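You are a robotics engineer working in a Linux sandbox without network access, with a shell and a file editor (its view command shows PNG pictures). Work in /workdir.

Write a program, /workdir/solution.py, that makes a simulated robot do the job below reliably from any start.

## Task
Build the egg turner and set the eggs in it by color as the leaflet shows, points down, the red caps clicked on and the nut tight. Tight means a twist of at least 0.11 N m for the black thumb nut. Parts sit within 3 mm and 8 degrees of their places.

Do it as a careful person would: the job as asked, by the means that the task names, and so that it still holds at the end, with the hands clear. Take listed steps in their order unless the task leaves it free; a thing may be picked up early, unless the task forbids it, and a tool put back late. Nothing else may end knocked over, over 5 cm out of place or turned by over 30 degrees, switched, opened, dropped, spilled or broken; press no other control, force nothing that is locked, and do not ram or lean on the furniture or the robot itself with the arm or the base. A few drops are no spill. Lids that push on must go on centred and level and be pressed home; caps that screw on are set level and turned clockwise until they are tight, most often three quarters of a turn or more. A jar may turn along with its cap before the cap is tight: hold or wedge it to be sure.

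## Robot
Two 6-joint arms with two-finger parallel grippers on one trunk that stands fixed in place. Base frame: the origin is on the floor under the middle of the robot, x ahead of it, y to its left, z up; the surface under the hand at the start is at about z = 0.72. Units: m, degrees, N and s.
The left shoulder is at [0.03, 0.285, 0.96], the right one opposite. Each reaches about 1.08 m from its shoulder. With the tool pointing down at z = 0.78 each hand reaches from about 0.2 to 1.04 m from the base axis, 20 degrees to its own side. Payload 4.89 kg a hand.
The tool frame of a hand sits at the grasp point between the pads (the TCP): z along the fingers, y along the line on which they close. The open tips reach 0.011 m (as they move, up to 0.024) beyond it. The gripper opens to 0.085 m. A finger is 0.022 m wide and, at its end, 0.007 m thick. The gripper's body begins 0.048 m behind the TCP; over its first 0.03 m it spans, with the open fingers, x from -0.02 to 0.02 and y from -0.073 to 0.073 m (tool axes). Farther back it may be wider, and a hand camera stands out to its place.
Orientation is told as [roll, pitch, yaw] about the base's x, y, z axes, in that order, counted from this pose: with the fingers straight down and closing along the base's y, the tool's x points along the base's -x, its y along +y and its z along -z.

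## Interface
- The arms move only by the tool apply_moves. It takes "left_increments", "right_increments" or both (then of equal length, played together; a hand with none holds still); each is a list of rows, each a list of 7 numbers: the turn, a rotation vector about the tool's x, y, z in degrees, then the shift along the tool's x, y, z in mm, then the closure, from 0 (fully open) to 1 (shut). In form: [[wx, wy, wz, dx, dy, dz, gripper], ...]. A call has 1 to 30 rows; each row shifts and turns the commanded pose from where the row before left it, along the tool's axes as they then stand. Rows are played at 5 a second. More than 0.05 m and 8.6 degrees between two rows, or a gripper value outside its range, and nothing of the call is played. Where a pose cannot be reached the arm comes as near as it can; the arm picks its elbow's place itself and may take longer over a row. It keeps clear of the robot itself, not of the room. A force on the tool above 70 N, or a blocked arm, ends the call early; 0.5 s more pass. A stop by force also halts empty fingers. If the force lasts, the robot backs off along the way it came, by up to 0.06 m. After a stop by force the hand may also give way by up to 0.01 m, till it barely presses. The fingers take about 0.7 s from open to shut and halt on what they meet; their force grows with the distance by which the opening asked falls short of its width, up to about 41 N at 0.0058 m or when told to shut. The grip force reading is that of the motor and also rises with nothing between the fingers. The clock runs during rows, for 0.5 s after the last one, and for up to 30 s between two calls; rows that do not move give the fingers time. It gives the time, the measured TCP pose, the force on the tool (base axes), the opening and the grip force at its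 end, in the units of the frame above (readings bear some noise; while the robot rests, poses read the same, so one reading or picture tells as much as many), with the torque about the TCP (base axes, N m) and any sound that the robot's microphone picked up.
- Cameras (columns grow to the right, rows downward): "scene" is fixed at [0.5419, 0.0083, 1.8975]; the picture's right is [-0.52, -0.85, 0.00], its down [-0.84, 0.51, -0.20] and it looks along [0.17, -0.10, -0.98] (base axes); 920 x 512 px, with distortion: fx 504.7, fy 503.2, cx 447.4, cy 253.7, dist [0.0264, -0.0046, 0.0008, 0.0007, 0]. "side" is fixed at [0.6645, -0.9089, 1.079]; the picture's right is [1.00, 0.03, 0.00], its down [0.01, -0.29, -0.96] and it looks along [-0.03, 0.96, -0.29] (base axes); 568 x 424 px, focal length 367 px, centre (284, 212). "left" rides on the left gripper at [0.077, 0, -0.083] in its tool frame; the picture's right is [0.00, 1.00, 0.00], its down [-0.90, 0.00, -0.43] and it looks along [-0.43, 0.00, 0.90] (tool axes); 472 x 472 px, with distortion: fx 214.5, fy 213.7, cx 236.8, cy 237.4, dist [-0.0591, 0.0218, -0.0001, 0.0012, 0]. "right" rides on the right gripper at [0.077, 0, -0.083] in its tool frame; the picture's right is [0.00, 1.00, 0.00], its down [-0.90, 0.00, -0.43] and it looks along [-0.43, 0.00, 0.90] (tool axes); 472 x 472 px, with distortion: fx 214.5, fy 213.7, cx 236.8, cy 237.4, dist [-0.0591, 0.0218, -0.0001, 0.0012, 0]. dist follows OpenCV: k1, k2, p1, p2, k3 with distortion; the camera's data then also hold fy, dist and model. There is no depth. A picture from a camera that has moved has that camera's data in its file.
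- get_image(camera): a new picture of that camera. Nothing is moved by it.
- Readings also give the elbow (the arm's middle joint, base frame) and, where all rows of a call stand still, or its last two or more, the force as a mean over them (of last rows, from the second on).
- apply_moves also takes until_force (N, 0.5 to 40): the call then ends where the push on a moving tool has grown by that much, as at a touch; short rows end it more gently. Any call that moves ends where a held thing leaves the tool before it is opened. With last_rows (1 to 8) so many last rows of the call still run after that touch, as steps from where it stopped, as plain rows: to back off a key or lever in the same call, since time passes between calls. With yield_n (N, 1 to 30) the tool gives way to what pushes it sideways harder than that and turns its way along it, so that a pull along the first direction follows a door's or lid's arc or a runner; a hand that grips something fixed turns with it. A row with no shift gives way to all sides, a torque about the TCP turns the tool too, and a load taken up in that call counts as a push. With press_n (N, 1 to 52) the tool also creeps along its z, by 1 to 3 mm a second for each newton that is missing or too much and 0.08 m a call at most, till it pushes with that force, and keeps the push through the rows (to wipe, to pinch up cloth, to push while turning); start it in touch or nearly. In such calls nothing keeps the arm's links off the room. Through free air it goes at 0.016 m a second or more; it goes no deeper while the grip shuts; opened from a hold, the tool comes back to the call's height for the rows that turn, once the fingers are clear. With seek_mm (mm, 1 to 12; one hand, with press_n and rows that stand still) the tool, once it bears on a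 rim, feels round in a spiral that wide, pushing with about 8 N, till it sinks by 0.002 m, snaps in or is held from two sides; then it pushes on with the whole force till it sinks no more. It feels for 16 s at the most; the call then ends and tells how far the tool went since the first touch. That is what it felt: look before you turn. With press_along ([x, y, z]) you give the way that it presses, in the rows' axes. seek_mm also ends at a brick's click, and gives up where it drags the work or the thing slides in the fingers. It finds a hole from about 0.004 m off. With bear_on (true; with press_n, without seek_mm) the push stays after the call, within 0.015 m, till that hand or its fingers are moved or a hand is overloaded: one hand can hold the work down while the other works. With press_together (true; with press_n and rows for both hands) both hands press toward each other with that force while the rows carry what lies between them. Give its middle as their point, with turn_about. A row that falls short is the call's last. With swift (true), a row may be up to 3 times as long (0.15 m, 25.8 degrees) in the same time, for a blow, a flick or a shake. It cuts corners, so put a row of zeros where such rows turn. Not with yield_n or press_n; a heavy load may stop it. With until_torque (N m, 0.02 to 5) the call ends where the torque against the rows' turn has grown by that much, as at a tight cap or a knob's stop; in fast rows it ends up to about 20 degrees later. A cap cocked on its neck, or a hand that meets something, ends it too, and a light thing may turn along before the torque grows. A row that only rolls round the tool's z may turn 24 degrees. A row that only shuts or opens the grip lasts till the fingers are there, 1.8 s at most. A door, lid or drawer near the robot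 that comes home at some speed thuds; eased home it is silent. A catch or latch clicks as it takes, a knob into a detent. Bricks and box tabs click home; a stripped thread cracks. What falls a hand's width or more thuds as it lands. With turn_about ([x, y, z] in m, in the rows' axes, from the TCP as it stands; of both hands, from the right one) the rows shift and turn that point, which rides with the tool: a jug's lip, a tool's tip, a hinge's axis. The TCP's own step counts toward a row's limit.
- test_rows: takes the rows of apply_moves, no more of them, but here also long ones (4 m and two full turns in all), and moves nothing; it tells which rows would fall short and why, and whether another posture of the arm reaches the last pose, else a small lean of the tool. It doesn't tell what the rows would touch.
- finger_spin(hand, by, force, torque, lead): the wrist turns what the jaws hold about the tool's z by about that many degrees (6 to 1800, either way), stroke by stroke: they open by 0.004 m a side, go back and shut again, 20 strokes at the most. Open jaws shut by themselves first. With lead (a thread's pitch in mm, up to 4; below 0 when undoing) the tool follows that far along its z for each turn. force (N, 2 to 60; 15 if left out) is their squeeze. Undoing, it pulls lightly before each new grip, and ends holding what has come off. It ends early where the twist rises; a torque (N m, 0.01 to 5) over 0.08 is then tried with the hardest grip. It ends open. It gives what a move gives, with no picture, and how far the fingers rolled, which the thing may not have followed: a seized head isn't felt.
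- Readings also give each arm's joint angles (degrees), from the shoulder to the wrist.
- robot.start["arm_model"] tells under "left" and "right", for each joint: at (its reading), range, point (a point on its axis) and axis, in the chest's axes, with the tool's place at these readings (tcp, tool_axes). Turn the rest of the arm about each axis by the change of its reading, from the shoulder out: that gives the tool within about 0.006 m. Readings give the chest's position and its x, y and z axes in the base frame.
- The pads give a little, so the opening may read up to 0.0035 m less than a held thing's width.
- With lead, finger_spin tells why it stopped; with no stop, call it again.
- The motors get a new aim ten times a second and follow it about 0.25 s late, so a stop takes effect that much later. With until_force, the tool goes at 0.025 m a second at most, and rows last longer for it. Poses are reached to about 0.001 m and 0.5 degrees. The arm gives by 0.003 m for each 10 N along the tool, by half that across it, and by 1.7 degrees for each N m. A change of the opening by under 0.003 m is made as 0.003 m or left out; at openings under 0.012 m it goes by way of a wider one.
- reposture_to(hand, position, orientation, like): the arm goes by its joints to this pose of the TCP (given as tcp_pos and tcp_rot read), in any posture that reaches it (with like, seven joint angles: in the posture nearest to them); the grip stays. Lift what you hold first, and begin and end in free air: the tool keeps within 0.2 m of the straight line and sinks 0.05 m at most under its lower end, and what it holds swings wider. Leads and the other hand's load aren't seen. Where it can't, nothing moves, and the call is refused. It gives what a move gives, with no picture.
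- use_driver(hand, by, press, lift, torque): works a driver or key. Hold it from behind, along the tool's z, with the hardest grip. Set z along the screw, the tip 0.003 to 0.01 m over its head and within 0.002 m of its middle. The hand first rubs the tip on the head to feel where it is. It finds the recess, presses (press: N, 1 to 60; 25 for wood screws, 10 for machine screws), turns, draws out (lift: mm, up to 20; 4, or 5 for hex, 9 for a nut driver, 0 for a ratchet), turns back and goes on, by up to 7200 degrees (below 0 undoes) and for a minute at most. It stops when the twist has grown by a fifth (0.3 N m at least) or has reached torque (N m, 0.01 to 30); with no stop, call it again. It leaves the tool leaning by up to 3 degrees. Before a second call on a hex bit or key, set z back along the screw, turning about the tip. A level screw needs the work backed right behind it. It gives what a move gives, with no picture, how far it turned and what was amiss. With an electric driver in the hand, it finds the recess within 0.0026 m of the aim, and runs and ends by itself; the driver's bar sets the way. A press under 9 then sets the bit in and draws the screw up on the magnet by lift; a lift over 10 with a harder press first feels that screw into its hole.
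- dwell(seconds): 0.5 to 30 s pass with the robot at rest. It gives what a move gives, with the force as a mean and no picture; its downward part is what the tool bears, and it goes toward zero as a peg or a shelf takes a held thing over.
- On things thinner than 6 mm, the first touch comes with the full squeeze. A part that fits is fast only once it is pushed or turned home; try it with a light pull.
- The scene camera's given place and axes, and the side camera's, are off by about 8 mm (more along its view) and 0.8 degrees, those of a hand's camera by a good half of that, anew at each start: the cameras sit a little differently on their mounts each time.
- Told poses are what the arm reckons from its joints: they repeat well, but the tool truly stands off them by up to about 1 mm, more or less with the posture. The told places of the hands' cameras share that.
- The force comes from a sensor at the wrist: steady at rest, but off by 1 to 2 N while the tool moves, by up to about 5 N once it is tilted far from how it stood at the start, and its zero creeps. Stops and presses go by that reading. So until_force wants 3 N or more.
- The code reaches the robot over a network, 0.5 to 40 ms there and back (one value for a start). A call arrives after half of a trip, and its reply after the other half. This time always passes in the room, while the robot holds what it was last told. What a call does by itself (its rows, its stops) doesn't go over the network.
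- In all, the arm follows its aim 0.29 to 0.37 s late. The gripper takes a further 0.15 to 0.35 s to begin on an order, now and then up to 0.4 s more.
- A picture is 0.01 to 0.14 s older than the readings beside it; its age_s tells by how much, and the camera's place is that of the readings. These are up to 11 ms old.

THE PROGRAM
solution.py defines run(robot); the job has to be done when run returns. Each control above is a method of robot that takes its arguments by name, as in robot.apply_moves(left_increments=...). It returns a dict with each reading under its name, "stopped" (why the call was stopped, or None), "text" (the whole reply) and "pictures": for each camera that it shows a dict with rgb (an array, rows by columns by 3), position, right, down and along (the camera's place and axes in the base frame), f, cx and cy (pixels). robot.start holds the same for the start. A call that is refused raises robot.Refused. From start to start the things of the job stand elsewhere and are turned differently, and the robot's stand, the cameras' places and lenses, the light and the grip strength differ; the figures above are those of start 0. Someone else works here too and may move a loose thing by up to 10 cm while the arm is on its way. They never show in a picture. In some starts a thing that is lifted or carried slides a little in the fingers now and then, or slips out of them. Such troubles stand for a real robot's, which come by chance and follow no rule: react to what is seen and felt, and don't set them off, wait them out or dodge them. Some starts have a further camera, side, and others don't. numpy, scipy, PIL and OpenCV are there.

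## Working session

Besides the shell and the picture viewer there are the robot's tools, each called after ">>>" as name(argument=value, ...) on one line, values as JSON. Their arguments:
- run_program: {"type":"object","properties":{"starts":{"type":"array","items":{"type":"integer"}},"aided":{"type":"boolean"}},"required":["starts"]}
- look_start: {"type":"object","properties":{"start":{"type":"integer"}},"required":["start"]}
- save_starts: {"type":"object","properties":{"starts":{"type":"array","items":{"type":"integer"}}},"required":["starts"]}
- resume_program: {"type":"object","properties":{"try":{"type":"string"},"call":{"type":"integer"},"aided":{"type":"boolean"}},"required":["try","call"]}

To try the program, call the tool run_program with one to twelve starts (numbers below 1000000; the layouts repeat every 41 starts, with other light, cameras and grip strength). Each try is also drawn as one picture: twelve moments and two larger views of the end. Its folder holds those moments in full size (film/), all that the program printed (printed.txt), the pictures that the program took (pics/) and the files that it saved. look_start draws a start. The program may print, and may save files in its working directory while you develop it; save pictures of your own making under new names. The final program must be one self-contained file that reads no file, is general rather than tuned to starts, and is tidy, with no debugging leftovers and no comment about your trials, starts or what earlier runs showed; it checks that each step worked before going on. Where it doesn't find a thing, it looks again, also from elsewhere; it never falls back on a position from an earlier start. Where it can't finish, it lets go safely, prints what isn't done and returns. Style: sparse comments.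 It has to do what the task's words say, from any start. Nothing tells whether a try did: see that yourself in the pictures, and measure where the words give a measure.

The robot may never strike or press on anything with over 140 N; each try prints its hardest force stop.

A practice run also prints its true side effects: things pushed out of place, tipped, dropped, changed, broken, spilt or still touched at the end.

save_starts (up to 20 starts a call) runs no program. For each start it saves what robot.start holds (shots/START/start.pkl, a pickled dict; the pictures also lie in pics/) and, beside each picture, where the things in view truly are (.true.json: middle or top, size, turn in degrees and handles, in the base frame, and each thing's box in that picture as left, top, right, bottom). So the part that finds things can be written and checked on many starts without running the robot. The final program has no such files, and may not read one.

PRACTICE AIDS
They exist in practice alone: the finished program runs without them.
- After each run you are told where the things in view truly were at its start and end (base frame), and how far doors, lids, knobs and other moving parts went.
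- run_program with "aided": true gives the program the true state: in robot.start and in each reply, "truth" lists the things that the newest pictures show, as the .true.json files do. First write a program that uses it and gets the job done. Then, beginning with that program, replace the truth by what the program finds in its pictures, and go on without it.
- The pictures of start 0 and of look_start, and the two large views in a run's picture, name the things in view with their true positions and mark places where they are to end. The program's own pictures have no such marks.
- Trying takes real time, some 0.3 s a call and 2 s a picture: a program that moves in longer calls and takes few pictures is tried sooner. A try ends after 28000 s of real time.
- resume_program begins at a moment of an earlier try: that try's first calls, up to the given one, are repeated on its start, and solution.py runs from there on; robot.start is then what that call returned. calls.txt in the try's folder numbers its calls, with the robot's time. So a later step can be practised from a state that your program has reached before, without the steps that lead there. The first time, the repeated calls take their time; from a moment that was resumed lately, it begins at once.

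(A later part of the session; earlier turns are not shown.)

>>> run_program(starts=[180,165,167,168,170,171,174,177,183,193,195,201])

```text
start 180: the program ran to its end; ended at 818 s after 325 calls; force stops 0; side effects: none; picture: runs/020_start180/film.png
truly, at the start (base frame, m): yellow egg cradle middle [0.856, 0.294, 0.752], turned -97.0 degrees; yellow egg cradle middle [0.751, 0.381, 0.752], turned -100.0 degrees; yellow egg cradle middle [0.953, 0.475, 0.752], turned 99.0 degrees; turner motor middle [0.596, -0.254, 0.758], turned 140.0 degrees; blue link bar middle [0.872, 0.578, 0.731], turned 164.0 degrees; brown setting egg middle [0.803, -0.195, 0.758], turned -90.0 degrees; brown setting egg middle [0.734, -0.377, 0.748], turned -96.0 degrees; blue setting egg middle [0.568, -0.098, 0.748], turned -3.0 degrees; blue setting egg middle [0.859, -0.423, 0.741], turned 27.0 degrees; white setting egg middle [0.803, -0.12, 0.758], turned -90.0 degrees; white setting egg middle [0.728, -0.195, 0.758], turned -90.0 degrees; red pin cap middle [0.931, -0.069, 0.728], turned 6.0 degrees; red pin cap middle [0.865, -0.184, 0.728], turned -59.0 degrees; red pin cap middle [0.911, -0.109, 0.728], turned -100.0 degrees; black thumb nut middle [0.905, -0.367, 0.727], turned -63.0 degrees; six-cup egg board middle [0.765, -0.195, 0.732], turned -90.0 degrees
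truly, at the end (base frame, m): yellow egg cradle middle [0.79, 0.135, 0.772], turned -90.0 degrees; yellow egg cradle middle [0.79, 0.065, 0.772], turned -90.0 degrees; yellow egg cradle middle [0.789, 0.205, 0.772], turned -90.0 degrees; turner motor middle [0.866, -0.005, 0.766], turned 90.0 degrees; blue link bar middle [0.865, 0.1, 0.797], turned 91.0 degrees; brown setting egg middle [0.826, 0.205, 0.763], turned -75.0 degrees; brown setting egg middle [0.752, 0.205, 0.763], turned -50.0 degrees; blue setting egg middle [0.827, 0.135, 0.763], turned -3.0 degrees; blue setting egg middle [0.753, 0.135, 0.763], turned 23.0 degrees; white setting egg middle [0.753, 0.065, 0.763], turned -75.0 degrees; white setting egg middle [0.827, 0.066, 0.763], turned -75.0 degrees; red pin cap middle [0.865, 0.135, 0.802], turned 24.0 degrees; red pin cap middle [0.865, 0.066, 0.802], turned -29.0 degrees; red pin cap middle [0.864, 0.205, 0.802], turned -113.0 degrees; black thumb nut middle [0.866, -0.005, 0.801], turned -39.0 degrees
the egg turner is built and loaded

start 165: the program ran to its end; ended at 835 s after 331 calls; force stops 0; side effects: none; picture: runs/020_start165/film.png
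truly, at the start (base frame, m): yellow egg cradle middle [0.931, 0.246, 0.752], turned -6.0 degrees; yellow egg cradle middle [0.72, 0.215, 0.752], turned 96.0 degrees; yellow egg cradle middle [0.882, 0.391, 0.752], turned -92.0 degrees; turner motor middle [0.906, -0.319, 0.758], turned 82.0 degrees; blue link bar middle [0.663, 0.457, 0.731], turned -153.0 degrees; brown setting egg middle [0.803, -0.295, 0.758], turned -90.0 degrees; brown setting egg middle [0.546, -0.284, 0.748], turned -167.0 degrees; blue setting egg middle [0.728, -0.22, 0.758], turned -90.0 degrees; blue setting egg middle [0.803, -0.37, 0.758], turned -90.0 degrees; white setting egg middle [0.868, -0.228, 0.748], turned 8.0 degrees; white setting egg middle [0.593, -0.362, 0.741], turned 171.0 degrees; red pin cap middle [0.948, 0.049, 0.728], turned -92.0 degrees; red pin cap middle [0.929, -0.118, 0.728], turned 47.0 degrees; red pin cap middle [0.954, -0.173, 0.728], turned 14.0 degrees; black thumb nut middle [0.735, -0.527, 0.727], turned 18.0 degrees; six-cup egg board middle [0.765, -0.295, 0.732], turned -90.0 degrees
truly, at the end (base frame, m): yellow egg cradle middle [0.789, 0.035, 0.772], turned -90.0 degrees; yellow egg cradle middle [0.789, 0.105, 0.772], turned -90.0 degrees; yellow egg cradle middle [0.79, -0.035, 0.772], turned -90.0 degrees; turner motor middle [0.865, -0.105, 0.766], turned 89.0 degrees; blue link bar middle [0.865, 0.0, 0.797], turned 90.0 degrees; brown setting egg middle [0.753, 0.106, 0.763], turned -60.0 degrees; brown setting egg middle [0.826, 0.106, 0.763], turned -136.0 degrees; blue setting egg middle [0.827, 0.035, 0.763], turned -75.0 degrees; blue setting egg middle [0.753, 0.035, 0.763], turned -60.0 degrees; white setting egg middle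 [0.753, -0.035, 0.763], turned 23.0 degrees; white setting egg middle [0.827, -0.035, 0.763], turned -152.0 degrees; red pin cap middle [0.865, -0.035, 0.802], turned -138.0 degrees; red pin cap middle [0.864, 0.106, 0.802], turned 59.0 degrees; red pin cap middle [0.864, 0.035, 0.802], turned 29.0 degrees; black thumb nut middle [0.865, -0.105, 0.801], turned 40.0 degrees
the egg turner is built and loaded

start 167: the program ran to its end; ended at 749 s after 303 calls; force stops 0; side effects: none; picture: runs/020_start167/film.png
truly, at the start (base frame, m): yellow egg cradle middle [0.901, 0.335, 0.752], turned 86.0 degrees; yellow egg cradle middle [0.769, 0.567, 0.752], turned 91.0 degrees; yellow egg cradle middle [0.682, 0.391, 0.752], turned -68.0 degrees; turner motor middle [0.999, -0.25, 0.758], turned -167.0 degrees; blue link bar middle [0.684, 0.494, 0.731], turned -10.0 degrees; brown setting egg middle [0.887, -0.249, 0.748], turned -61.0 degrees; brown setting egg middle [0.554, -0.267, 0.748], turned 114.0 degrees; blue setting egg middle [0.594, -0.156, 0.748], turned -155.0 degrees; blue setting egg middle [0.685, -0.377, 0.741], turned 20.0 degrees; white setting egg middle [0.833, -0.152, 0.748], turned -111.0 degrees; white setting egg middle [0.677, -0.245, 0.758], turned -90.0 degrees; red pin cap middle [0.87, 0.041, 0.728], turned 82.0 degrees; red pin cap middle [0.877, -0.09, 0.728], turned -143.0 degrees; red pin cap middle [0.892, -0.161, 0.728], turned 47.0 degrees; black thumb nut middle [0.641, -0.398, 0.727], turned 64.0 degrees; six-cup egg board middle [0.715, -0.245, 0.732], turned -90.0 degrees
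truly, at the end (base frame, m): yellow egg cradle middle [0.901, 0.335, 0.752], turned 86.0 degrees; yellow egg cradle middle [0.769, 0.567, 0.752], turned 91.0 degrees; yellow egg cradle middle [0.741, 0.015, 0.772], turned -90.0 degrees; turner motor middle [0.999, -0.25, 0.758], turned -167.0 degrees; blue link bar middle [0.684, 0.494, 0.731], turned -10.0 degrees; brown setting egg middle [0.887, -0.249, 0.748], turned -61.0 degrees; brown setting egg middle [0.554, -0.267, 0.748], turned 114.0 degrees; blue setting egg middle [0.594, -0.156, 0.748], turned -155.0 degrees; blue setting egg middle [0.678, -0.17, 0.758], turned 42.0 degrees; white setting egg middle [0.833, -0.152, 0.748], turned -111.0 degrees; white setting egg middle [0.678, -0.245, 0.758], turned -90.0 degrees; red pin cap middle [0.87, 0.041, 0.728], turned 82.0 degrees; red pin cap middle [0.877, -0.09, 0.728], turned -143.0 degrees; red pin cap middle [0.892, -0.161, 0.728], turned 47.0 degrees; black thumb nut middle [0.641, -0.398, 0.727], turned 64.0 degrees
cradle 2: no cradle was found
cradle 2: no cradle was found
cradle 2: no cradle was found
cradle 2: no cradle was found
cradle 2: no cradle was found
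cradle 2: no cradle was found
cradle 2: no cradle was found
cradle 2: no cradle was found
cradle 2: no cradle was found
cradle 2: no cradle was found
cradle 2: no cradle was found
cradle 2: no cradle was found
not done: cradle 2, cradle 3, motor, link bar, cap 1, cap 2, cap 3, thumb nut, back brown egg, front brown egg, back blue egg, front blue egg, back white egg, front white egg

start 168: the program ran to its end; ended at 860 s after 330 calls; force stops 0; side effects: none; picture: runs/020_start168/film.png
truly, at the start (base frame, m): yellow egg cradle middle [0.79, 0.19, 0.752], turned -89.0 degrees; yellow egg cradle middle [0.719, 0.283, 0.752], turned -89.0 degrees; yellow egg cradle middle [0.766, 0.353, 0.752], turned -91.0 degrees; turner motor middle [0.537, -0.312, 0.758], turned -56.0 degrees; blue link bar middle [1.019, 0.349, 0.731], turned -10.0 degrees; brown setting egg middle [0.803, -0.295, 0.758], turned -90.0 degrees; brown setting egg middle [0.61, -0.399, 0.748], turned 124.0 degrees; blue setting egg middle [0.558, -0.155, 0.741], turned 11.0 degrees; blue setting egg middle [0.74, -0.466, 0.741], turned 105.0 degrees; white setting egg middle [0.877, -0.224, 0.748], turned -176.0 degrees; white setting egg middle [0.728, -0.295, 0.758], turned -90.0 degrees; red pin cap middle [0.954, -0.099, 0.728], turned -13.0 degrees; red pin cap middle [0.919, -0.156, 0.728], turned -67.0 degrees; red pin cap middle [0.97, -0.236, 0.728], turned -95.0 degrees; black thumb nut middle [0.791, -0.494, 0.727], turned 38.0 degrees; six-cup egg board middle [0.765, -0.295, 0.732], turned -90.0 degrees
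truly, at the end (base frame, m): yellow egg cradle middle [0.79, 0.036, 0.772], turned -90.0 degrees; yellow egg cradle middle [0.791, 0.105, 0.772], turned -90.0 degrees; yellow egg cradle middle [0.791, -0.035, 0.772], turned -90.0 degrees; turner motor middle [0.866, -0.105, 0.766], turned -91.0 degrees; blue link bar middle [0.866, 0.0, 0.797], turned -90.0 degrees; brown setting egg middle [0.754, 0.106, 0.763], turned -60.0 degrees; brown setting egg middle [0.828, 0.105, 0.763], turned -161.0 degrees; blue setting egg middle [0.827, 0.035, 0.763], turned 18.0 degrees; blue setting egg middle [0.753, 0.036, 0.763], turned -177.0 degrees; white setting egg middle [0.828, -0.035, 0.763], turned -161.0 degrees; white setting egg middle [0.754, -0.035, 0.763], turned -76.0 degrees; red pin cap middle [0.866, 0.105, 0.802], turned -19.0 degrees; red pin cap middle [0.866, -0.035, 0.802], turned -52.0 degrees; red pin cap middle [0.865, 0.035, 0.802], turned -81.0 degrees; black thumb nut middle [0.866, -0.105, 0.801], turned 50.0 degrees
the egg turner is built and loaded

start 170: the program ran to its end; ended at 31 s after 14 calls; force stops 0; side effects: none; picture: runs/020_start170/film.png
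truly, at the start (base frame, m): yellow egg cradle middle [0.776, 0.293, 0.752], turned -91.0 degrees; yellow egg cradle middle [0.797, 0.387, 0.752], turned 89.0 degrees; yellow egg cradle middle [0.604, 0.453, 0.752], turned -88.0 degrees; turner motor middle [0.885, -0.224, 0.758], turned -81.0 degrees; blue link bar middle [0.799, 0.563, 0.731], turned 167.0 degrees; brown setting egg middle [0.784, -0.18, 0.748], turned 155.0 degrees; brown setting egg middle [0.622, -0.451, 0.741], turned -51.0 degrees; blue setting egg middle [0.592, -0.14, 0.758], turned -86.0 degrees; blue setting egg middle [0.793, -0.261, 0.748], turned 36.0 degrees; white setting egg middle [0.667, -0.135, 0.758], turned -86.0 degrees; white setting egg middle [0.597, -0.214, 0.758], turned -86.0 degrees; red pin cap middle [0.859, 0.081, 0.728], turned 14.0 degrees; red pin cap middle [0.85, 0.044, 0.728], turned 131.0 degrees; red pin cap middle [0.837, -0.022, 0.728], turned 32.0 degrees; black thumb nut middle [0.9, -0.348, 0.727], turned -52.0 degrees; egg turner frame middle [0.69, 0.1, 0.751], turned -90.0 degrees
truly, at the end (base frame, m): yellow egg cradle middle [0.776, 0.293, 0.752], turned -91.0 degrees; yellow egg cradle middle [0.797, 0.387, 0.752], turned 89.0 degrees; yellow egg cradle middle [0.604, 0.453, 0.752], turned -88.0 degrees; turner motor middle [0.885, -0.224, 0.758], turned -81.0 degrees; blue link bar middle [0.799, 0.563, 0.731], turned 167.0 degrees; brown setting egg middle [0.784, -0.18, 0.748], turned 155.0 degrees; brown setting egg middle [0.622, -0.451, 0.741], turned -51.0 degrees; blue setting egg middle [0.592, -0.14, 0.758], turned -86.0 degrees; blue setting egg middle [0.793, -0.261, 0.748], turned 36.0 degrees; white setting egg middle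 [0.667, -0.135, 0.758], turned -86.0 degrees; white setting egg middle [0.597, -0.214, 0.758], turned -86.0 degrees; red pin cap middle [0.859, 0.081, 0.728], turned 14.0 degrees; red pin cap middle [0.85, 0.044, 0.728], turned 131.0 degrees; red pin cap middle [0.837, -0.022, 0.728], turned 32.0 degrees; black thumb nut middle [0.9, -0.348, 0.727], turned -52.0 degrees; long white divider middle [0.72, -0.759, 0.75], turned 0.0 degrees
the frame wasn't found
not done: everything

start 171: the program ran to its end; ended at 30 s after 14 calls; force stops 0; side effects: none; picture: runs/020_start171/film.png
truly, at the start (base frame, m): yellow egg cradle middle [0.65, 0.25, 0.752], turned -92.0 degrees; yellow egg cradle middle [0.715, 0.339, 0.752], turned -89.0 degrees; yellow egg cradle middle [0.868, 0.423, 0.752], turned -100.0 degrees; turner motor middle [0.848, -0.249, 0.758], turned -16.0 degrees; blue link bar middle [0.786, 0.551, 0.731], turned -26.0 degrees; brown setting egg middle [0.753, -0.245, 0.758], turned -90.0 degrees; brown setting egg middle [0.578, -0.253, 0.748], turned -5.0 degrees; blue setting egg middle [0.568, -0.054, 0.748], turned 73.0 degrees; blue setting egg middle [0.753, -0.32, 0.758], turned -90.0 degrees; white setting egg middle [0.709, -0.111, 0.741], turned 120.0 degrees; white setting egg middle [0.678, -0.245, 0.758], turned -90.0 degrees; red pin cap middle [0.927, 0.069, 0.728], turned -84.0 degrees; red pin cap middle [0.884, -0.078, 0.728], turned 164.0 degrees; red pin cap middle [0.856, -0.114, 0.728], turned 76.0 degrees; black thumb nut middle [0.688, -0.427, 0.727], turned -99.0 degrees; six-cup egg board middle [0.715, -0.245, 0.732], turned -90.0 degrees
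truly, at the end (base frame, m): yellow egg cradle middle [0.65, 0.25, 0.752], turned -92.0 degrees; yellow egg cradle middle [0.715, 0.339, 0.752], turned -89.0 degrees; yellow egg cradle middle [0.868, 0.423, 0.752], turned -100.0 degrees; turner motor middle [0.848, -0.249, 0.758], turned -16.0 degrees; blue link bar middle [0.786, 0.551, 0.731], turned -26.0 degrees; brown setting egg middle [0.753, -0.245, 0.758], turned -90.0 degrees; brown setting egg middle [0.578, -0.253, 0.748], turned -5.0 degrees; blue setting egg middle [0.568, -0.054, 0.748], turned 73.0 degrees; blue setting egg middle [0.753, -0.32, 0.758], turned -90.0 degrees; white setting egg middle [0.709, -0.111, 0.741], turned 120.0 degrees; white setting egg middle [0.678, -0.245, 0.758], turned -90.0 degrees; red pin cap middle [0.927, 0.069, 0.728], turned -84.0 degrees; red pin cap middle [0.884, -0.078, 0.728], turned 164.0 degrees; red pin cap middle [0.856, -0.114, 0.728], turned 76.0 degrees; black thumb nut middle [0.688, -0.427, 0.727], turned -99.0 degrees
the frame wasn't found
not done: everything

start 174: the program ran to its end; ended at 950 s after 392 calls; force stops 0; side effects: none; picture: runs/020_start174/film.png
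truly, at the start (base frame, m): yellow egg cradle middle [0.616, 0.3, 0.752], turned -94.0 degrees; yellow egg cradle middle [0.628, 0.61, 0.752], turned 81.0 degrees; yellow egg cradle middle [0.586, 0.394, 0.752], turned -86.0 degrees; turner motor middle [0.826, -0.41, 0.758], turned 26.0 degrees; blue link bar middle [0.682, 0.477, 0.731], turned -5.0 degrees; brown setting egg middle [0.795, -0.242, 0.748], turned -77.0 degrees; brown setting egg middle [0.563, -0.306, 0.748], turned 65.0 degrees; blue setting egg middle [0.599, -0.059, 0.742], turned 5.0 degrees; blue setting egg middle [0.703, -0.27, 0.758], turned -90.0 degrees; white setting egg middle [0.789, -0.123, 0.748], turned 154.0 degrees; white setting egg middle [0.662, -0.164, 0.756], turned -144.0 degrees; red pin cap middle [0.843, 0.087, 0.728], turned -46.0 degrees; red pin cap middle [0.871, -0.044, 0.728], turned 124.0 degrees; red pin cap middle [0.867, -0.183, 0.728], turned 177.0 degrees; black thumb nut middle [0.797, -0.326, 0.727], turned -151.0 degrees; six-cup egg board middle [0.665, -0.195, 0.732], turned -90.0 degrees
truly, at the end (base frame, m): yellow egg cradle middle [0.691, 0.064, 0.772], turned -90.0 degrees; yellow egg cradle middle [0.691, 0.204, 0.772], turned -90.0 degrees; yellow egg cradle middle [0.691, 0.135, 0.772], turned -90.0 degrees; turner motor middle [0.766, -0.005, 0.766], turned 89.0 degrees; blue link bar middle [0.765, 0.099, 0.797], turned -90.0 degrees; brown setting egg middle [0.654, 0.204, 0.763], turned -47.0 degrees; brown setting egg middle [0.728, 0.204, 0.763], turned -130.0 degrees; blue setting egg middle [0.728, 0.135, 0.763], turned -35.0 degrees; blue setting egg middle [0.654, 0.135, 0.763], turned -60.0 degrees; white setting egg middle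 [0.728, 0.064, 0.763], turned 109.0 degrees; white setting egg middle [0.654, 0.064, 0.763], turned -129.0 degrees; red pin cap middle [0.766, 0.065, 0.802], turned -47.0 degrees; red pin cap middle [0.766, 0.135, 0.802], turned 127.0 degrees; red pin cap middle [0.766, 0.204, 0.802], turned -161.0 degrees; black thumb nut middle [0.766, -0.005, 0.801], turned -125.0 degrees; long white divider middle [0.72, -0.759, 0.75], turned 0.0 degrees
link bar: the link bar wasn't where it had been
not done: back brown egg

start 177: the program ran to its end; ended at 950 s after 370 calls; force stops 0; side effects: none; picture: runs/020_start177/film.png
truly, at the start (base frame, m): yellow egg cradle middle [0.602, 0.242, 0.752], turned -95.0 degrees; yellow egg cradle middle [0.699, 0.327, 0.752], turned 96.0 degrees; yellow egg cradle middle [0.735, 0.41, 0.752], turned -93.0 degrees; turner motor middle [0.879, -0.389, 0.758], turned 90.0 degrees; blue link bar middle [0.737, 0.542, 0.731], turned 48.0 degrees; brown setting egg middle [0.703, -0.245, 0.758], turned -90.0 degrees; brown setting egg middle [0.462, -0.352, 0.741], turned 58.0 degrees; blue setting egg middle [0.485, -0.05, 0.748], turned -119.0 degrees; blue setting egg middle [0.885, -0.25, 0.748], turned -17.0 degrees; white setting egg middle [0.703, -0.17, 0.758], turned -90.0 degrees; white setting egg middle [0.532, -0.123, 0.748], turned 106.0 degrees; red pin cap middle [0.826, -0.084, 0.728], turned -10.0 degrees; red pin cap middle [0.811, -0.194, 0.728], turned 3.0 degrees; red pin cap middle [0.774, -0.262, 0.728], turned 99.0 degrees; black thumb nut middle [0.808, -0.301, 0.727], turned 176.0 degrees; egg turner frame middle [0.69, 0.05, 0.751], turned -90.0 degrees
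truly, at the end (base frame, m): yellow egg cradle middle [0.681, 0.167, 0.772], turned -85.0 degrees; yellow egg cradle middle [0.675, 0.237, 0.772], turned -85.0 degrees; yellow egg cradle middle [0.687, 0.098, 0.772], turned -85.0 degrees; turner motor middle [0.768, 0.034, 0.766], turned 94.0 degrees; blue link bar middle [0.759, 0.138, 0.797], turned 96.0 degrees; brown setting egg middle [0.638, 0.234, 0.763], turned -55.0 degrees; brown setting egg middle [0.712, 0.24, 0.763], turned 90.0 degrees; blue setting egg middle [0.718, 0.171, 0.763], turned -114.0 degrees; blue setting egg middle [0.644, 0.164, 0.763], turned 18.0 degrees; white setting egg middle [0.724, 0.101, 0.763], turned -88.0 degrees; white setting egg middle [0.65, 0.094, 0.763], turned 111.0 degrees; red pin cap middle [0.762, 0.104, 0.802], turned 41.0 degrees; red pin cap middle [0.75, 0.244, 0.802], turned 19.0 degrees; red pin cap middle [0.756, 0.174, 0.802], turned 141.0 degrees; black thumb nut middle [0.768, 0.034, 0.801], turned -180.0 degrees; dark clamp bar middle [0.71, -0.745, 0.726], turned 0.0 degrees
cradle 2: the cradle slipped out
back white egg: the frame seems to have moved
setting down the white egg: the egg board seems to have moved
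the egg turner is built and loaded

start 183: the program ran to its end; ended at 1046 s after 414 calls; force stops 0; side effects: none; picture: runs/020_start183/film.png
truly, at the start (base frame, m): yellow egg cradle middle [0.763, 0.318, 0.752], turned 92.0 degrees; yellow egg cradle middle [0.823, 0.387, 0.752], turned -90.0 degrees; yellow egg cradle middle [0.806, 0.466, 0.752], turned -90.0 degrees; turner motor middle [0.695, -0.394, 0.758], turned 144.0 degrees; blue link bar middle [0.787, 0.572, 0.731], turned -174.0 degrees; brown setting egg middle [0.804, -0.211, 0.758], turned -88.0 degrees; brown setting egg middle [0.625, -0.265, 0.748], turned 24.0 degrees; blue setting egg middle [0.726, -0.138, 0.758], turned -88.0 degrees; blue setting egg middle [0.806, -0.286, 0.758], turned -88.0 degrees; white setting egg middle [0.917, -0.05, 0.741], turned 49.0 degrees; white setting egg middle [0.563, -0.057, 0.748], turned -150.0 degrees; red pin cap middle [0.914, 0.068, 0.728], turned -71.0 degrees; red pin cap middle [0.917, 0.032, 0.728], turned 9.0 degrees; red pin cap middle [0.902, -0.146, 0.728], turned 161.0 degrees; black thumb nut middle [0.994, -0.318, 0.727], turned 80.0 degrees; six-cup egg board middle [0.766, -0.212, 0.732], turned -88.0 degrees
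truly, at the end (base frame, m): yellow egg cradle middle [0.789, 0.205, 0.772], turned -90.0 degrees; yellow egg cradle middle [0.79, 0.135, 0.772], turned -90.0 degrees; yellow egg cradle middle [0.79, 0.065, 0.772], turned -90.0 degrees; turner motor middle [0.865, -0.005, 0.766], turned 90.0 degrees; blue link bar middle [0.865, 0.1, 0.797], turned 90.0 degrees; brown setting egg middle [0.752, 0.206, 0.763], turned -57.0 degrees; brown setting egg middle [0.826, 0.205, 0.763], turned 71.0 degrees; blue setting egg middle [0.827, 0.135, 0.763], turned -43.0 degrees; blue setting egg middle [0.753, 0.135, 0.763], turned -57.0 degrees; white setting egg middle [0.827, 0.065, 0.763], turned 77.0 degrees; white setting egg middle [0.753, 0.065, 0.763], turned -150.0 degrees; red pin cap middle [0.865, 0.065, 0.802], turned -143.0 degrees; red pin cap middle [0.865, 0.135, 0.802], turned 88.0 degrees; red pin cap middle [0.864, 0.205, 0.802], turned 177.0 degrees; black thumb nut middle [0.865, -0.005, 0.801], turned -79.0 degrees
back white egg: the fingers met something over the white egg
the egg turner is built and loaded

start 193: the program ran to its end; ended at 30 s after 14 calls; force stops 0; side effects: none; picture: runs/020_start193/film.png
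truly, at the start (base frame, m): yellow egg cradle middle [0.747, 0.299, 0.752], turned -93.0 degrees; yellow egg cradle middle [0.705, 0.395, 0.752], turned 85.0 degrees; yellow egg cradle middle [0.818, 0.587, 0.752], turned -87.0 degrees; turner motor middle [0.728, -0.396, 0.758], turned -165.0 degrees; blue link bar middle [0.882, 0.492, 0.731], turned 19.0 degrees; brown setting egg middle [0.7, -0.212, 0.758], turned -87.0 degrees; brown setting egg middle [0.658, -0.456, 0.741], turned -178.0 degrees; blue setting egg middle [0.621, -0.141, 0.758], turned -87.0 degrees; blue setting egg middle [0.819, -0.287, 0.748], turned 151.0 degrees; white setting egg middle [0.696, -0.137, 0.758], turned -87.0 degrees; white setting egg middle [0.625, -0.216, 0.758], turned -87.0 degrees; red pin cap middle [0.812, -0.08, 0.728], turned 94.0 degrees; red pin cap middle [0.886, -0.059, 0.728], turned -137.0 degrees; red pin cap middle [0.831, -0.215, 0.728], turned 29.0 degrees; black thumb nut middle [0.965, -0.396, 0.727], turned -120.0 degrees; six-cup egg board middle [0.663, -0.214, 0.732], turned -87.0 degrees
truly, at the end (base frame, m): yellow egg cradle middle [0.747, 0.299, 0.752], turned -93.0 degrees; yellow egg cradle middle [0.705, 0.395, 0.752], turned 85.0 degrees; yellow egg cradle middle [0.818, 0.587, 0.752], turned -87.0 degrees; turner motor middle [0.728, -0.396, 0.758], turned -165.0 degrees; blue link bar middle [0.882, 0.492, 0.731], turned 19.0 degrees; brown setting egg middle [0.7, -0.212, 0.758], turned -87.0 degrees; brown setting egg middle [0.658, -0.456, 0.741], turned -178.0 degrees; blue setting egg middle [0.621, -0.141, 0.758], turned -87.0 degrees; blue setting egg middle [0.819, -0.287, 0.748], turned 151.0 degrees; white setting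 egg middle [0.696, -0.137, 0.758], turned -87.0 degrees; white setting egg middle [0.625, -0.216, 0.758], turned -87.0 degrees; red pin cap middle [0.812, -0.08, 0.728], turned 94.0 degrees; red pin cap middle [0.886, -0.059, 0.728], turned -137.0 degrees; red pin cap middle [0.831, -0.215, 0.728], turned 29.0 degrees; black thumb nut middle [0.965, -0.396, 0.727], turned -120.0 degrees
the frame wasn't found
not done: everything

start 195: the program ran to its end; ended at 909 s after 345 calls; force stops 0; side effects: none; picture: runs/020_start195/film.png
truly, at the start (base frame, m): yellow egg cradle middle [0.706, 0.457, 0.752], turned 90.0 degrees; yellow egg cradle middle [0.577, 0.539, 0.752], turned -88.0 degrees; yellow egg cradle middle [0.64, 0.611, 0.752], turned -90.0 degrees; turner motor middle [0.642, -0.288, 0.758], turned 16.0 degrees; blue link bar middle [0.615, 0.695, 0.731], turned 16.0 degrees; brown setting egg middle [0.791, -0.021, 0.748], turned 116.0 degrees; brown setting egg middle [0.577, -0.12, 0.758], turned -90.0 degrees; blue setting egg middle [0.625, 0.09, 0.742], turned -114.0 degrees; blue setting egg middle [0.74, -0.149, 0.748], turned -74.0 degrees; white setting egg middle [0.716, -0.028, 0.748], turned 130.0 degrees; white setting egg middle [0.46, -0.038, 0.748], turned 38.0 degrees; red pin cap middle [0.795, 0.184, 0.728], turned -104.0 degrees; red pin cap middle [0.791, 0.139, 0.728], turned 24.0 degrees; red pin cap middle [0.792, 0.083, 0.728], turned -51.0 degrees; black thumb nut middle [0.594, -0.2, 0.727], turned -44.0 degrees; egg turner frame middle [0.64, 0.25, 0.751], turned -90.0 degrees
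truly, at the end (base frame, m): yellow egg cradle middle [0.643, 0.354, 0.772], turned -87.0 degrees; yellow egg cradle middle [0.652, 0.215, 0.772], turned -87.0 degrees; yellow egg cradle middle [0.647, 0.284, 0.772], turned -87.0 degrees; turner motor middle [0.73, 0.149, 0.766], turned 93.0 degrees; blue link bar middle [0.724, 0.253, 0.797], turned -86.0 degrees; brown setting egg middle [0.606, 0.352, 0.763], turned 149.0 degrees; brown setting egg middle [0.68, 0.357, 0.763], turned -42.0 degrees; blue setting egg middle [0.684, 0.286, 0.763], turned -112.0 degrees; blue setting egg middle [0.611, 0.282, 0.763], turned -41.0 degrees; white setting egg middle [0.689, 0.217, 0.763], turned 149.0 degrees; white setting egg middle [0.615, 0.213, 0.763], turned 72.0 degrees; red pin cap middle [0.718, 0.359, 0.802], turned -82.0 degrees; red pin cap middle [0.722, 0.289, 0.802], turned -5.0 degrees; red pin cap middle [0.727, 0.219, 0.802], turned -46.0 degrees; black thumb nut middle [0.73, 0.149, 0.801], turned -54.0 degrees; long white divider middle [0.67, -0.651, 0.75], turned 0.0 degrees
cradle 2: the cradle wasn't where it had been
motor: the frame seems to have moved
the egg turner is built and loaded

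start 201: the program ran to its end; ended at 933 s after 369 calls; force stops 0; side effects: none; picture: runs/020_start201/film.png
truly, at the start (base frame, m): yellow egg cradle middle [0.751, 0.284, 0.752], turned -88.0 degrees; yellow egg cradle middle [0.72, 0.379, 0.752], turned -87.0 degrees; yellow egg cradle middle [0.86, 0.456, 0.752], turned -87.0 degrees; turner motor middle [0.583, -0.313, 0.758], turned -35.0 degrees; blue link bar middle [0.88, 0.606, 0.731], turned -30.0 degrees; brown setting egg middle [0.845, -0.109, 0.748], turned -54.0 degrees; brown setting egg middle [0.69, -0.398, 0.742], turned -2.0 degrees; blue setting egg middle [0.666, -0.095, 0.758], turned -93.0 degrees; blue setting egg middle [0.852, -0.307, 0.748], turned 159.0 degrees; white setting egg middle [0.741, -0.099, 0.758], turned -93.0 degrees; white setting egg middle [0.663, -0.17, 0.758], turned -93.0 degrees; red pin cap middle [0.902, -0.072, 0.728], turned 152.0 degrees; red pin cap middle [0.946, 0.034, 0.728], turned 97.0 degrees; red pin cap middle [0.973, -0.151, 0.728], turned -102.0 degrees; black thumb nut middle [0.916, -0.355, 0.727], turned 62.0 degrees; six-cup egg board middle [0.7, -0.172, 0.732], turned -93.0 degrees
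truly, at the end (base frame, m): yellow egg cradle middle [0.791, 0.135, 0.772], turned -90.0 degrees; yellow egg cradle middle [0.79, 0.065, 0.772], turned -90.0 degrees; yellow egg cradle middle [0.79, 0.205, 0.772], turned -90.0 degrees; turner motor middle [0.865, -0.005, 0.766], turned -91.0 degrees; blue link bar middle [0.865, 0.1, 0.797], turned -90.0 degrees; brown setting egg middle [0.754, 0.205, 0.763], turned -40.0 degrees; brown setting egg middle [0.828, 0.205, 0.763], turned 46.0 degrees; blue setting egg middle [0.827, 0.135, 0.763], turned -48.0 degrees; blue setting egg middle [0.754, 0.136, 0.763], turned -170.0 degrees; white setting egg middle [0.827, 0.065, 0.763], turned -108.0 degrees; white setting egg middle [0.753, 0.065, 0.763], turned -78.0 degrees; red pin cap middle [0.866, 0.135, 0.802], turned 151.0 degrees; red pin cap middle [0.865, 0.066, 0.802], turned 37.0 degrees; red pin cap middle [0.865, 0.205, 0.802], turned -86.0 degrees; black thumb nut middle [0.865, -0.005, 0.801], turned 80.0 degrees
cradle 2: the cradle wasn't where it had been
the egg turner is built and loaded
```

```bash
cd /workdir; ls; ls runs | tail -30; wc -l src/*.py; cat dev/mk.sh; cat dev/sv2.py
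```

```text
dev
pics
runs
shots
solution.py
src
start0
stats.py
stats2.py
017_start118
017_start43
017_start85
017_start89
017_start92
018_start125
018_start139
018_start140
018_start143
018_start145
018_start148
018_start150
018_start153
018_start155
018_start157
018_start159
018_start162
019_start162
020_start165
020_start167
020_start168
020_start170
020_start171
020_start174
020_start177
020_start180
020_start183
020_start193
020_start195
020_start201
   292 src/a_geometry.py
   111 src/b_models.py
   329 src/c_vision.py
   156 src/d_arm.py
   294 src/e_scene.py
   309 src/f_plan.py
   562 src/g_job.py
  2053 total
#!/bin/bash
# mk.sh [extra files...]  -> solution.py with dev wrapper
cd /workdir; cat src/*.py dev/wrap.py "$@" > solution.py; python3 -c "import ast;ast.parse(open('solution.py').read())"
# replay the survey of runs with the current source
import sys; sys.path.insert(0,'/workdir/dev'); from replay import *
for run in sys.argv[1:]:
    def patch(G):
        f=G['calibrate']; G['OUT']=[]
        def g(*a): r=f(*a); G['OUT'].append('%.2f'%r.score); return r
        G['calibrate']=g; G['print']=lambda *a:None
    G=replay(run,patch,20,'/workdir/solution.py'); S=G['_JOB'][0].scene
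    print(run,*G['OUT'],S.frame.at[:2,3],'%.1f'%G['yaw_of'](S.frame.at),'missing',[k.name for k in S.missing()],[l for l in G['_TRACE'] if 'Error' in l],flush=True)
```

```bash
cd /workdir; cat src/e_scene.py
```

```text
# ---------------------------------------------------------------- what is on the table

# Per kind: how many there are, the heights at which it is looked for, and the least score of a true match.
LOOKS = {BOARD: (1, (6, 20), 0.3), CRADLE: (3, (6, 40), 0.26), BAR: (1, (6,), 0.4), MOTOR: (1, (20, 40), 0.35),
         CAP: (3, (10,), 0.42), **{kind: (2, (20, 40), 0.48) for kind in EGGS}, NUT: (1, (10,), 0.53)}
LEAST = {FRAME: 0.3, **{kind: look[2] for kind, look in LOOKS.items()}}
HALF_TURN = flat(0, 0, 0, 180)
UPSIDE_DOWN = pose(R=turn(X * 180))
NEAR = stiffness((1.5, 1.5, 1.5, 3, 3, 3))


def pin_shows(at, views, covers):
    """How clearly a steel pin stands at the +x end of a cradle in that pose."""
    P = apply(at, [(LINK_X, 0, z) for z in np.linspace(50, PIN_TOP - 1, 8)])
    total = count = 0
    for view, cover in zip(views, covers):
        seen, uv = view.shows(P, cover)
        across = np.cross(at[:3, 2], unit(P[0] - view.eye))
        across = unit(across + 0.1 * at[:3, 1] * np.sign(across @ at[:3, 1])) * 6.5
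        own, left, right = (sample(view.tints, view.project(P + s * across)) * (1, 1, 0.4) for s in (0, 1, -1))
        steel = 1 - np.maximum(sample(view.colour("yellow"), uv), sample(view.colour("wood"), uv) * 0.7)
        weight = seen / norm(P - view.eye) ** 2
        total, count = total + weight @ (steel * np.minimum(norm(own - left), norm(own - right))), count + weight.sum()
    return total / count if count else None


def pin_first(at, views, covers):
    """Turns a cradle's pose round if its pin shows at the other end."""
    here, there = (pin_shows(T, views, covers) for T in (at, at @ HALF_TURN))
    return at @ HALF_TURN if (0.06 if there is None else there) > (0.4 if here is None else here) else at


def best_fit(thing, views, prior, doubt, covers):
    """Fits a thing; if that turns out poor, also from starts around its pose."""
    fit = Fit(thing, views, prior, doubt, covers)
    give = 1 / np.sqrt(np.linalg.eigvalsh(prior[:3, :3]))
    starts = []
    if fit.sharp < 0.65 and give[0] > 2:
        loose = np.linalg.eigh(prior[:3, :3])[1].T[give > 2][:2]
        starts = [shifted(thing.at, way * doubt) for way in np.vstack([loose, -loose])]
    if fit.sharp < 0.8 and thing.kind is MOTOR and prior is FLAT and thing.lean < 20:
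        starts += [fit.at @ flat(0, 0, 0, yaw) for yaw in range(30, 180, 30)]
    for at in starts:
        other = Fit(Thing(thing.kind, at), views, prior, doubt, covers)
        fit = other if other.score + other.sharp > fit.score + fit.sharp + 0.06 else fit
    return fit


def fit_egg(seed, views, doubt, covers):
    """Tries an egg as it was seeded and, unless that fits well upright, lying every way and both ways round."""
    first = Fit(seed, views, LOOSE, doubt + 4, covers)
    if first.score < 0.12 or (first.score > 0.65 and first.thing.lean < 12):
        return first
    starts = [pose(first.at[:3, 3], turn(Z * yaw) @ turn(Y * 80)) for yaw in (0, 60, 120)]
    fits = [first] + [Fit(Thing(seed.kind, at), views, LOOSE, 7, covers) for at in starts]
    at = max(fits, key=lambda f: f.score).at
    fits = [Fit(Thing(seed.kind, T), views, LOOSE, 2.5, covers) for T in (at, at @ UPSIDE_DOWN)]
    return min(fits, key=lambda f: f.cost + 0.1 * (f.thing.lean > 150))


def tumbled(kind, views, things, around, count=10):
    """Seeds for a thing that may lie in any way near a place: poses that fill the room where all views show its
    colour, found by climbing from many random ones."""
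    shape, cell, rng = kind.shape, 4.0, np.random.default_rng(0)
    lo = np.r_[around[:2] - shape.radius - 110, TABLE - cell / 2]
    size = np.ceil(np.r_[[2 * shape.radius + 220] * 2, 160] / cell).astype(int)
    P = lo + cell * np.indices(size).reshape(3, -1).T
    votes = np.zeros(len(P))
    for view in views:
        seen, uv = view.shows(P, view.cover(things))
        fresh = sample(view.cover([t for t in things if t.kind.colour == kind.colour], 2), uv / 2) > 5e3
        value = sample(view.colour(kind.colour), uv) - 0.4
        votes += seen * np.where(value > 0, value * fresh, 2 * value) / len(views)
    votes[P[:, 2] < TABLE] = -1
    likely = np.flatnonzero(votes > 0.15)
    for thing in things:
        votes[likely[thing.distance(P[likely]) < 0]] = -0.3
    likely = likely[votes[likely] > 0.15]
    if len(likely) < 5:
        return []
    field = ndimage.gaussian_filter(votes.reshape(size), 0.6)
    body = rng.uniform(shape.lo, shape.hi, (3000, 3))
    body = body[(shape.distance(body) < 0) & (body[:, 2] < kind.steel)][:60] - shape.centre

    def fill(p, R):
        index = ((p[:, None] + np.einsum("nij,kj->nki", R, body) - lo) / cell + 0.5).astype(int)
        return field[tuple(np.moveaxis(np.clip(index, 0, size - 1), 2, 0))].mean(1)

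    R = Rotation.from_quat(rng.normal(size=(20000, 4)) * np.where(rng.random((20000, 1)) < 0.5, 1, (0.2, 0.2, 1, 1)))
    p = P[rng.choice(likely, len(R))] - R.apply(body[rng.integers(len(body), size=len(R))])
    R = R.as_matrix()
    value = fill(p, R)
    p, R, value = (each[np.argsort(-value)[:400]] for each in (p, R, value))
    for spread in np.geomspace(5, 0.7, 120):
        w = rng.normal(size=p.shape) * spread / (np.maximum(body.var(0).sum() - body.var(0), 25) ** 0.5 * 1.5)
        q, S = p + rng.normal(size=p.shape) * spread * 0.7, R @ Rotation.from_rotvec(w).as_matrix()
        new = fill(q, S)
        better = new > value
        p[better], R[better], value[better] = q[better], S[better], new[better]
    seeds = []
    for k in np.argsort(-value):
        at = pose(p[k] - R[k] @ shape.centre, R[k])
        if value[k] > 0.05 and len(seeds) < count and not any(alike(kind, at, t.at, 8, 25) for t in seeds):
            seeds.append(Thing(kind, at))
    return seeds


def alike(kind, A, B, distance, degrees):
    """Whether two poses of a thing look the same."""
    if norm(apply(A, kind.shape.centre) - apply(B, kind.shape.centre)) > distance:
        return False
    if not kind.period:
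        return angle(A[:3, 2], B[:3, 2]) < degrees
    return any(within(A @ T, B, np.inf, degrees) for T in (np.eye(4), HALF_TURN))


class Scene:
    def __init__(self):
        self.things, self.table = [], np.zeros((0, 2), np.float32)
        self.frame, self.leaflet, self.blocked = None, None, []

    def of(self, kind):
        return [t for t in self.things if t.kind is kind and not t.lost]

    def besides(self, *things):
        return [t for t in self.things if not t.lost and t not in things]

    def covers(self, views, *things):
        return [view.cover(self.besides(*things)) for view in views]

    def on_table(self, p, margin=0.0):
        return cv2.pointPolygonTest(self.table, (float(p[0]), float(p[1])), True) >= margin

    def move(self, thing, at):
        """Notes a new pose for a thing, and for all that sits in it."""
        thing.at = at
        if thing.base:
            thing.seat = inv(thing.base.at) @ at
        for rider in self.things:
            if rider.base is thing:
                rider.at = at @ rider.seat

    def find_frame(self, views):
        sweep = Sweep(views, [], (300, -600), (1300, 900), 8.0)
        seeds = [Thing(FRAME, t.at @ flip) for t, _ in sweep.search(FRAME, FRAME.rests, (3, 20, 40), 3, rim=24)
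                 for flip in (np.eye(4), HALF_TURN)]
        best = max((Fit(seed, views, FLAT, 16, sweep.covers) for seed in seeds), key=lambda f: f.score, default=None)
        self.things = [best.thing] if best and best.score >= 0.42 else []
        self.frame = next(iter(self.things), None)
        return self.frame

    def calibrate(self, camera, views):
        """Calibrates a camera on the frame, which from afar looks much the same either way round. False if what
        was taken for the frame doesn't bear that out."""
        fit = calibrate(camera, views, self.frame)
        turned = Fit(Thing(FRAME, fit.at @ HALF_TURN), views, FLAT, 3, self.covers(views, self.frame))
        if turned.score > fit.score:
            fit = calibrate(camera, views, turned.thing)
        self.frame.at = fit.at
        return fit.score > 0.5

    def follow(self, base, views):
        """Finds the frame or the board again, with all that sits in it, in case it has been moved."""
        old, best = base.at, Fit(base, views, FLAT, 8, self.covers(views, base))
        if best.sharp < 0.7:
            others = [t for t in self.besides(base) if t.base is not base]
            sweep = Sweep(views, others, old[:2, 3] - 340, old[:2, 3] + 340, 6.0)
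            near = norm(sweep.xy - old[:2, 3]) < 170
            seeds = [pair for yaw in yaw_of(old) + np.arange(-45, 45, 10)
                     for pair in sweep.search(base.kind, base.kind.rests, (3,), 2, near, 18, (yaw, yaw + 10), "any")]
            for seed, _ in sorted(seeds, key=lambda pair: -pair[1])[:8]:
                self.move(base, Fit(seed, views, FLAT, 16, sweep.covers).at)
                best = max(best, Fit(base, views, FLAT, 3, self.covers(views, base)), key=lambda fit: fit.score)
        found = best.score > LEAST[base.kind] and best.seen > 0.4
        self.move(base, best.at if found else old)
        return found

    def find_table(self, views):
        sweep = Sweep(views, self.besides(), (200, -900), (1400, 1100), 6.0)
        corners = np.vstack([self.table, sweep.table(self.frame.middle), self.frame.middle[:2]]).astype(np.float32)
        self.table = cv2.convexHull(corners)[:, 0]
        if not self.leaflet:
            seeds = sweep.search(LEAFLET, LEAFLET.rests, (6,), 5, sweep.within(self.table), 18, (-40, 41))
            best = max((Fit(t, views, FLAT, 25, sweep.covers) for t, _ in seeds), key=lambda f: f.score, default=None)
            if best and best.score > 0.3:
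                self.leaflet = best.thing
                self.things.append(self.leaflet)

    def match(self, seed, views, covers, prior=FLAT, doubt=6):
        """The best fit near a seed, in the views that show it from nearest."""
        order = sorted(range(len(views)), key=lambda k: norm(views[k].eye - seed.middle)
                       + 1000 * (views[k].shows(seed.points, covers[k])[0].mean() < 0.4))
        views, covers = ([each[k] for k in order[:4]] for each in (views, covers))
        if seed.kind in EGGS:
            return fit_egg(seed, views, doubt, covers)
        fit = best_fit(seed, views, prior, doubt, covers) if prior is FLAT else Fit(seed, views, prior, doubt, covers)
        if seed.kind is CRADLE:
            fit.thing.at = pin_first(fit.at, views, covers)
        flipped = Thing(seed.kind, fit.at @ pose(2 * seed.shape.centre) @ UPSIDE_DOWN)
        if seed.kind is NUT and fit.thing.lean > 120:
            fit.thing = flipped
        if seed.kind is CAP and prior is not NEAR:
            fit = max(fit, Fit(flipped, views, prior, 1.5, covers), key=lambda f: f.score - 0.08 * (f.thing.lean > 120))
        return fit

    def missing(self):
        return [kind for kind, (count, _, _) in LOOKS.items() if len(self.of(kind)) < count]

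    def gather(self, views, around=None, hints=()):
        """Looks for whatever is missing, all over the table or around one place. Hints are things as they may lie."""
        lo, hi = self.table.min(0) - 20, self.table.max(0) + 20
        if around is not None:
            lo, hi = around[:2] - 260, around[:2] + 260
        sweep = Sweep(views, self.besides(), lo, hi)
        for kind in self.missing():
            least, fits = LEAST[kind], []
            for found in self.candidates(kind, sweep, around, hints):
                fits = sorted(fits + found, key=lambda pair: -pair[0].score * pair[1])
                self.accept(fits, least if around is None else max(least, 0.6))
                if kind not in self.missing():
                    break
            self.accept(fits, least)

    def candidates(self, kind, sweep, around, hints):
        """Batches of fits, each with how well its seed matched, from the likeliest ways of lying to the oddest."""
        views, covers = sweep.views, self.covers(sweep.views)
        yield [(self.match(t, views, covers, NEAR, 3), 1.0) for t in hints if t.kind is kind]
        for rests in filter(None, (kind.rests[:1], [] if kind in EGGS else kind.rests[1:])):
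            count = LOOKS[kind][0] - len(self.of(kind)) + 4
            seeds = [(self.supported(t), value) for t, value in
                     sweep.search(kind, rests, LOOKS[kind][1], count, sweep.within(self.table)) if value > 0.25]
            yield [(self.match(t, views, covers), value) for t, value in seeds if not self.taken(t)]
            covers = self.covers(views)
        if around is not None and kind is not BOARD:
            seeds = tumbled(kind, views, self.besides(), around, 4 if kind in EGGS else 12)
            yield [(self.match(t, views, covers, LOOSE, 8), 1.0) for t in seeds]

    def accept(self, fits, least):
        for fit, _ in fits:
            thing = fit.thing
            if thing.kind in self.missing() and fit.score >= least and fit.seen > 0.5 and not self.taken(thing):
                self.add(thing)

    def supported(self, seed):
        """Lifts a seed onto the board or the frame's plate, or an egg into the cup under it."""
        for board in self.of(BOARD) if seed.kind in EGGS else ():
            for cup in apply(board.at, [(*xy, EGG_IN_CUP) for xy in CUPS]):
                if norm((cup - seed.middle)[:2]) < 20:
                    return Thing(seed.kind, pose(cup))
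        for base in [self.frame] + self.of(BOARD):
            if base.distance(np.array([[*seed.middle[:2], TABLE + 4]]))[0] < 0:
                return Thing(seed.kind, raised(seed.at, base.shape.solids[0].hi[2]))
        return seed

    def taken(self, thing):
        """Whether a thing can't be there: off the table, in it, in mid-air, or where a known thing is."""
        points, kind = thing.points, thing.kind
        low = points[:, 2].min() - TABLE
        near = [t for t in self.besides() if norm(t.middle - thing.middle) < t.shape.radius + thing.shape.radius]
        if not self.on_table(thing.middle) or low < -5 or min([low] + [t.distance(points).min() for t in near]) > 9:
            return True
        for other in near:
            if other.kind in (CRADLE, MOTOR) and kind in (CAP, NUT) and low > BAR_SEAT:
                continue
            inside = other.distance(thing.middle[None])[0] < min(13, 0.3 * (kind.shape.hi - kind.shape.lo).min())
            if (inside and kind is not CRADLE) or (other.distance(points) < -1).mean() > 0.08 \
                    or (other.kind is kind and alike(kind, other.at, thing.at, 12, 20)):
                return True
        return False

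    def add(self, thing):
        lost = [t for t in self.things if t.lost and t.kind is thing.kind]
        if lost:
            at, thing = thing.at, min(lost, key=lambda t: norm(t.middle - thing.middle))
            thing.lost, thing.base = False, None
            self.move(thing, at)
        else:
            self.things.append(thing)
        for board in self.of(BOARD) if thing.kind in EGGS else ():
            if norm(apply(board.at, [(*xy, EGG_IN_CUP) for xy in CUPS]) - thing.middle).min() < 8:
                thing.base, thing.seat = board, inv(board.at) @ thing.at

    def refit(self, thing, views, prior, doubt):
        """Trims the pose of a thing to close views. False if it doesn't show there, None if they can't tell."""
        covers = self.covers(views, thing)
        fit = best_fit(thing, views, prior, doubt, covers)
        if fit.seen < 0.1:
            return None
        if fit.sharp < (0.45 if fit.score > 0.6 * LEAST[thing.kind] else 0.6):
            return None if thing.kind is BOARD and fit.score > 0.1 else False
        self.move(thing, pin_first(fit.at, views, covers) if thing.kind is CRADLE else fit.at)
        return True
```

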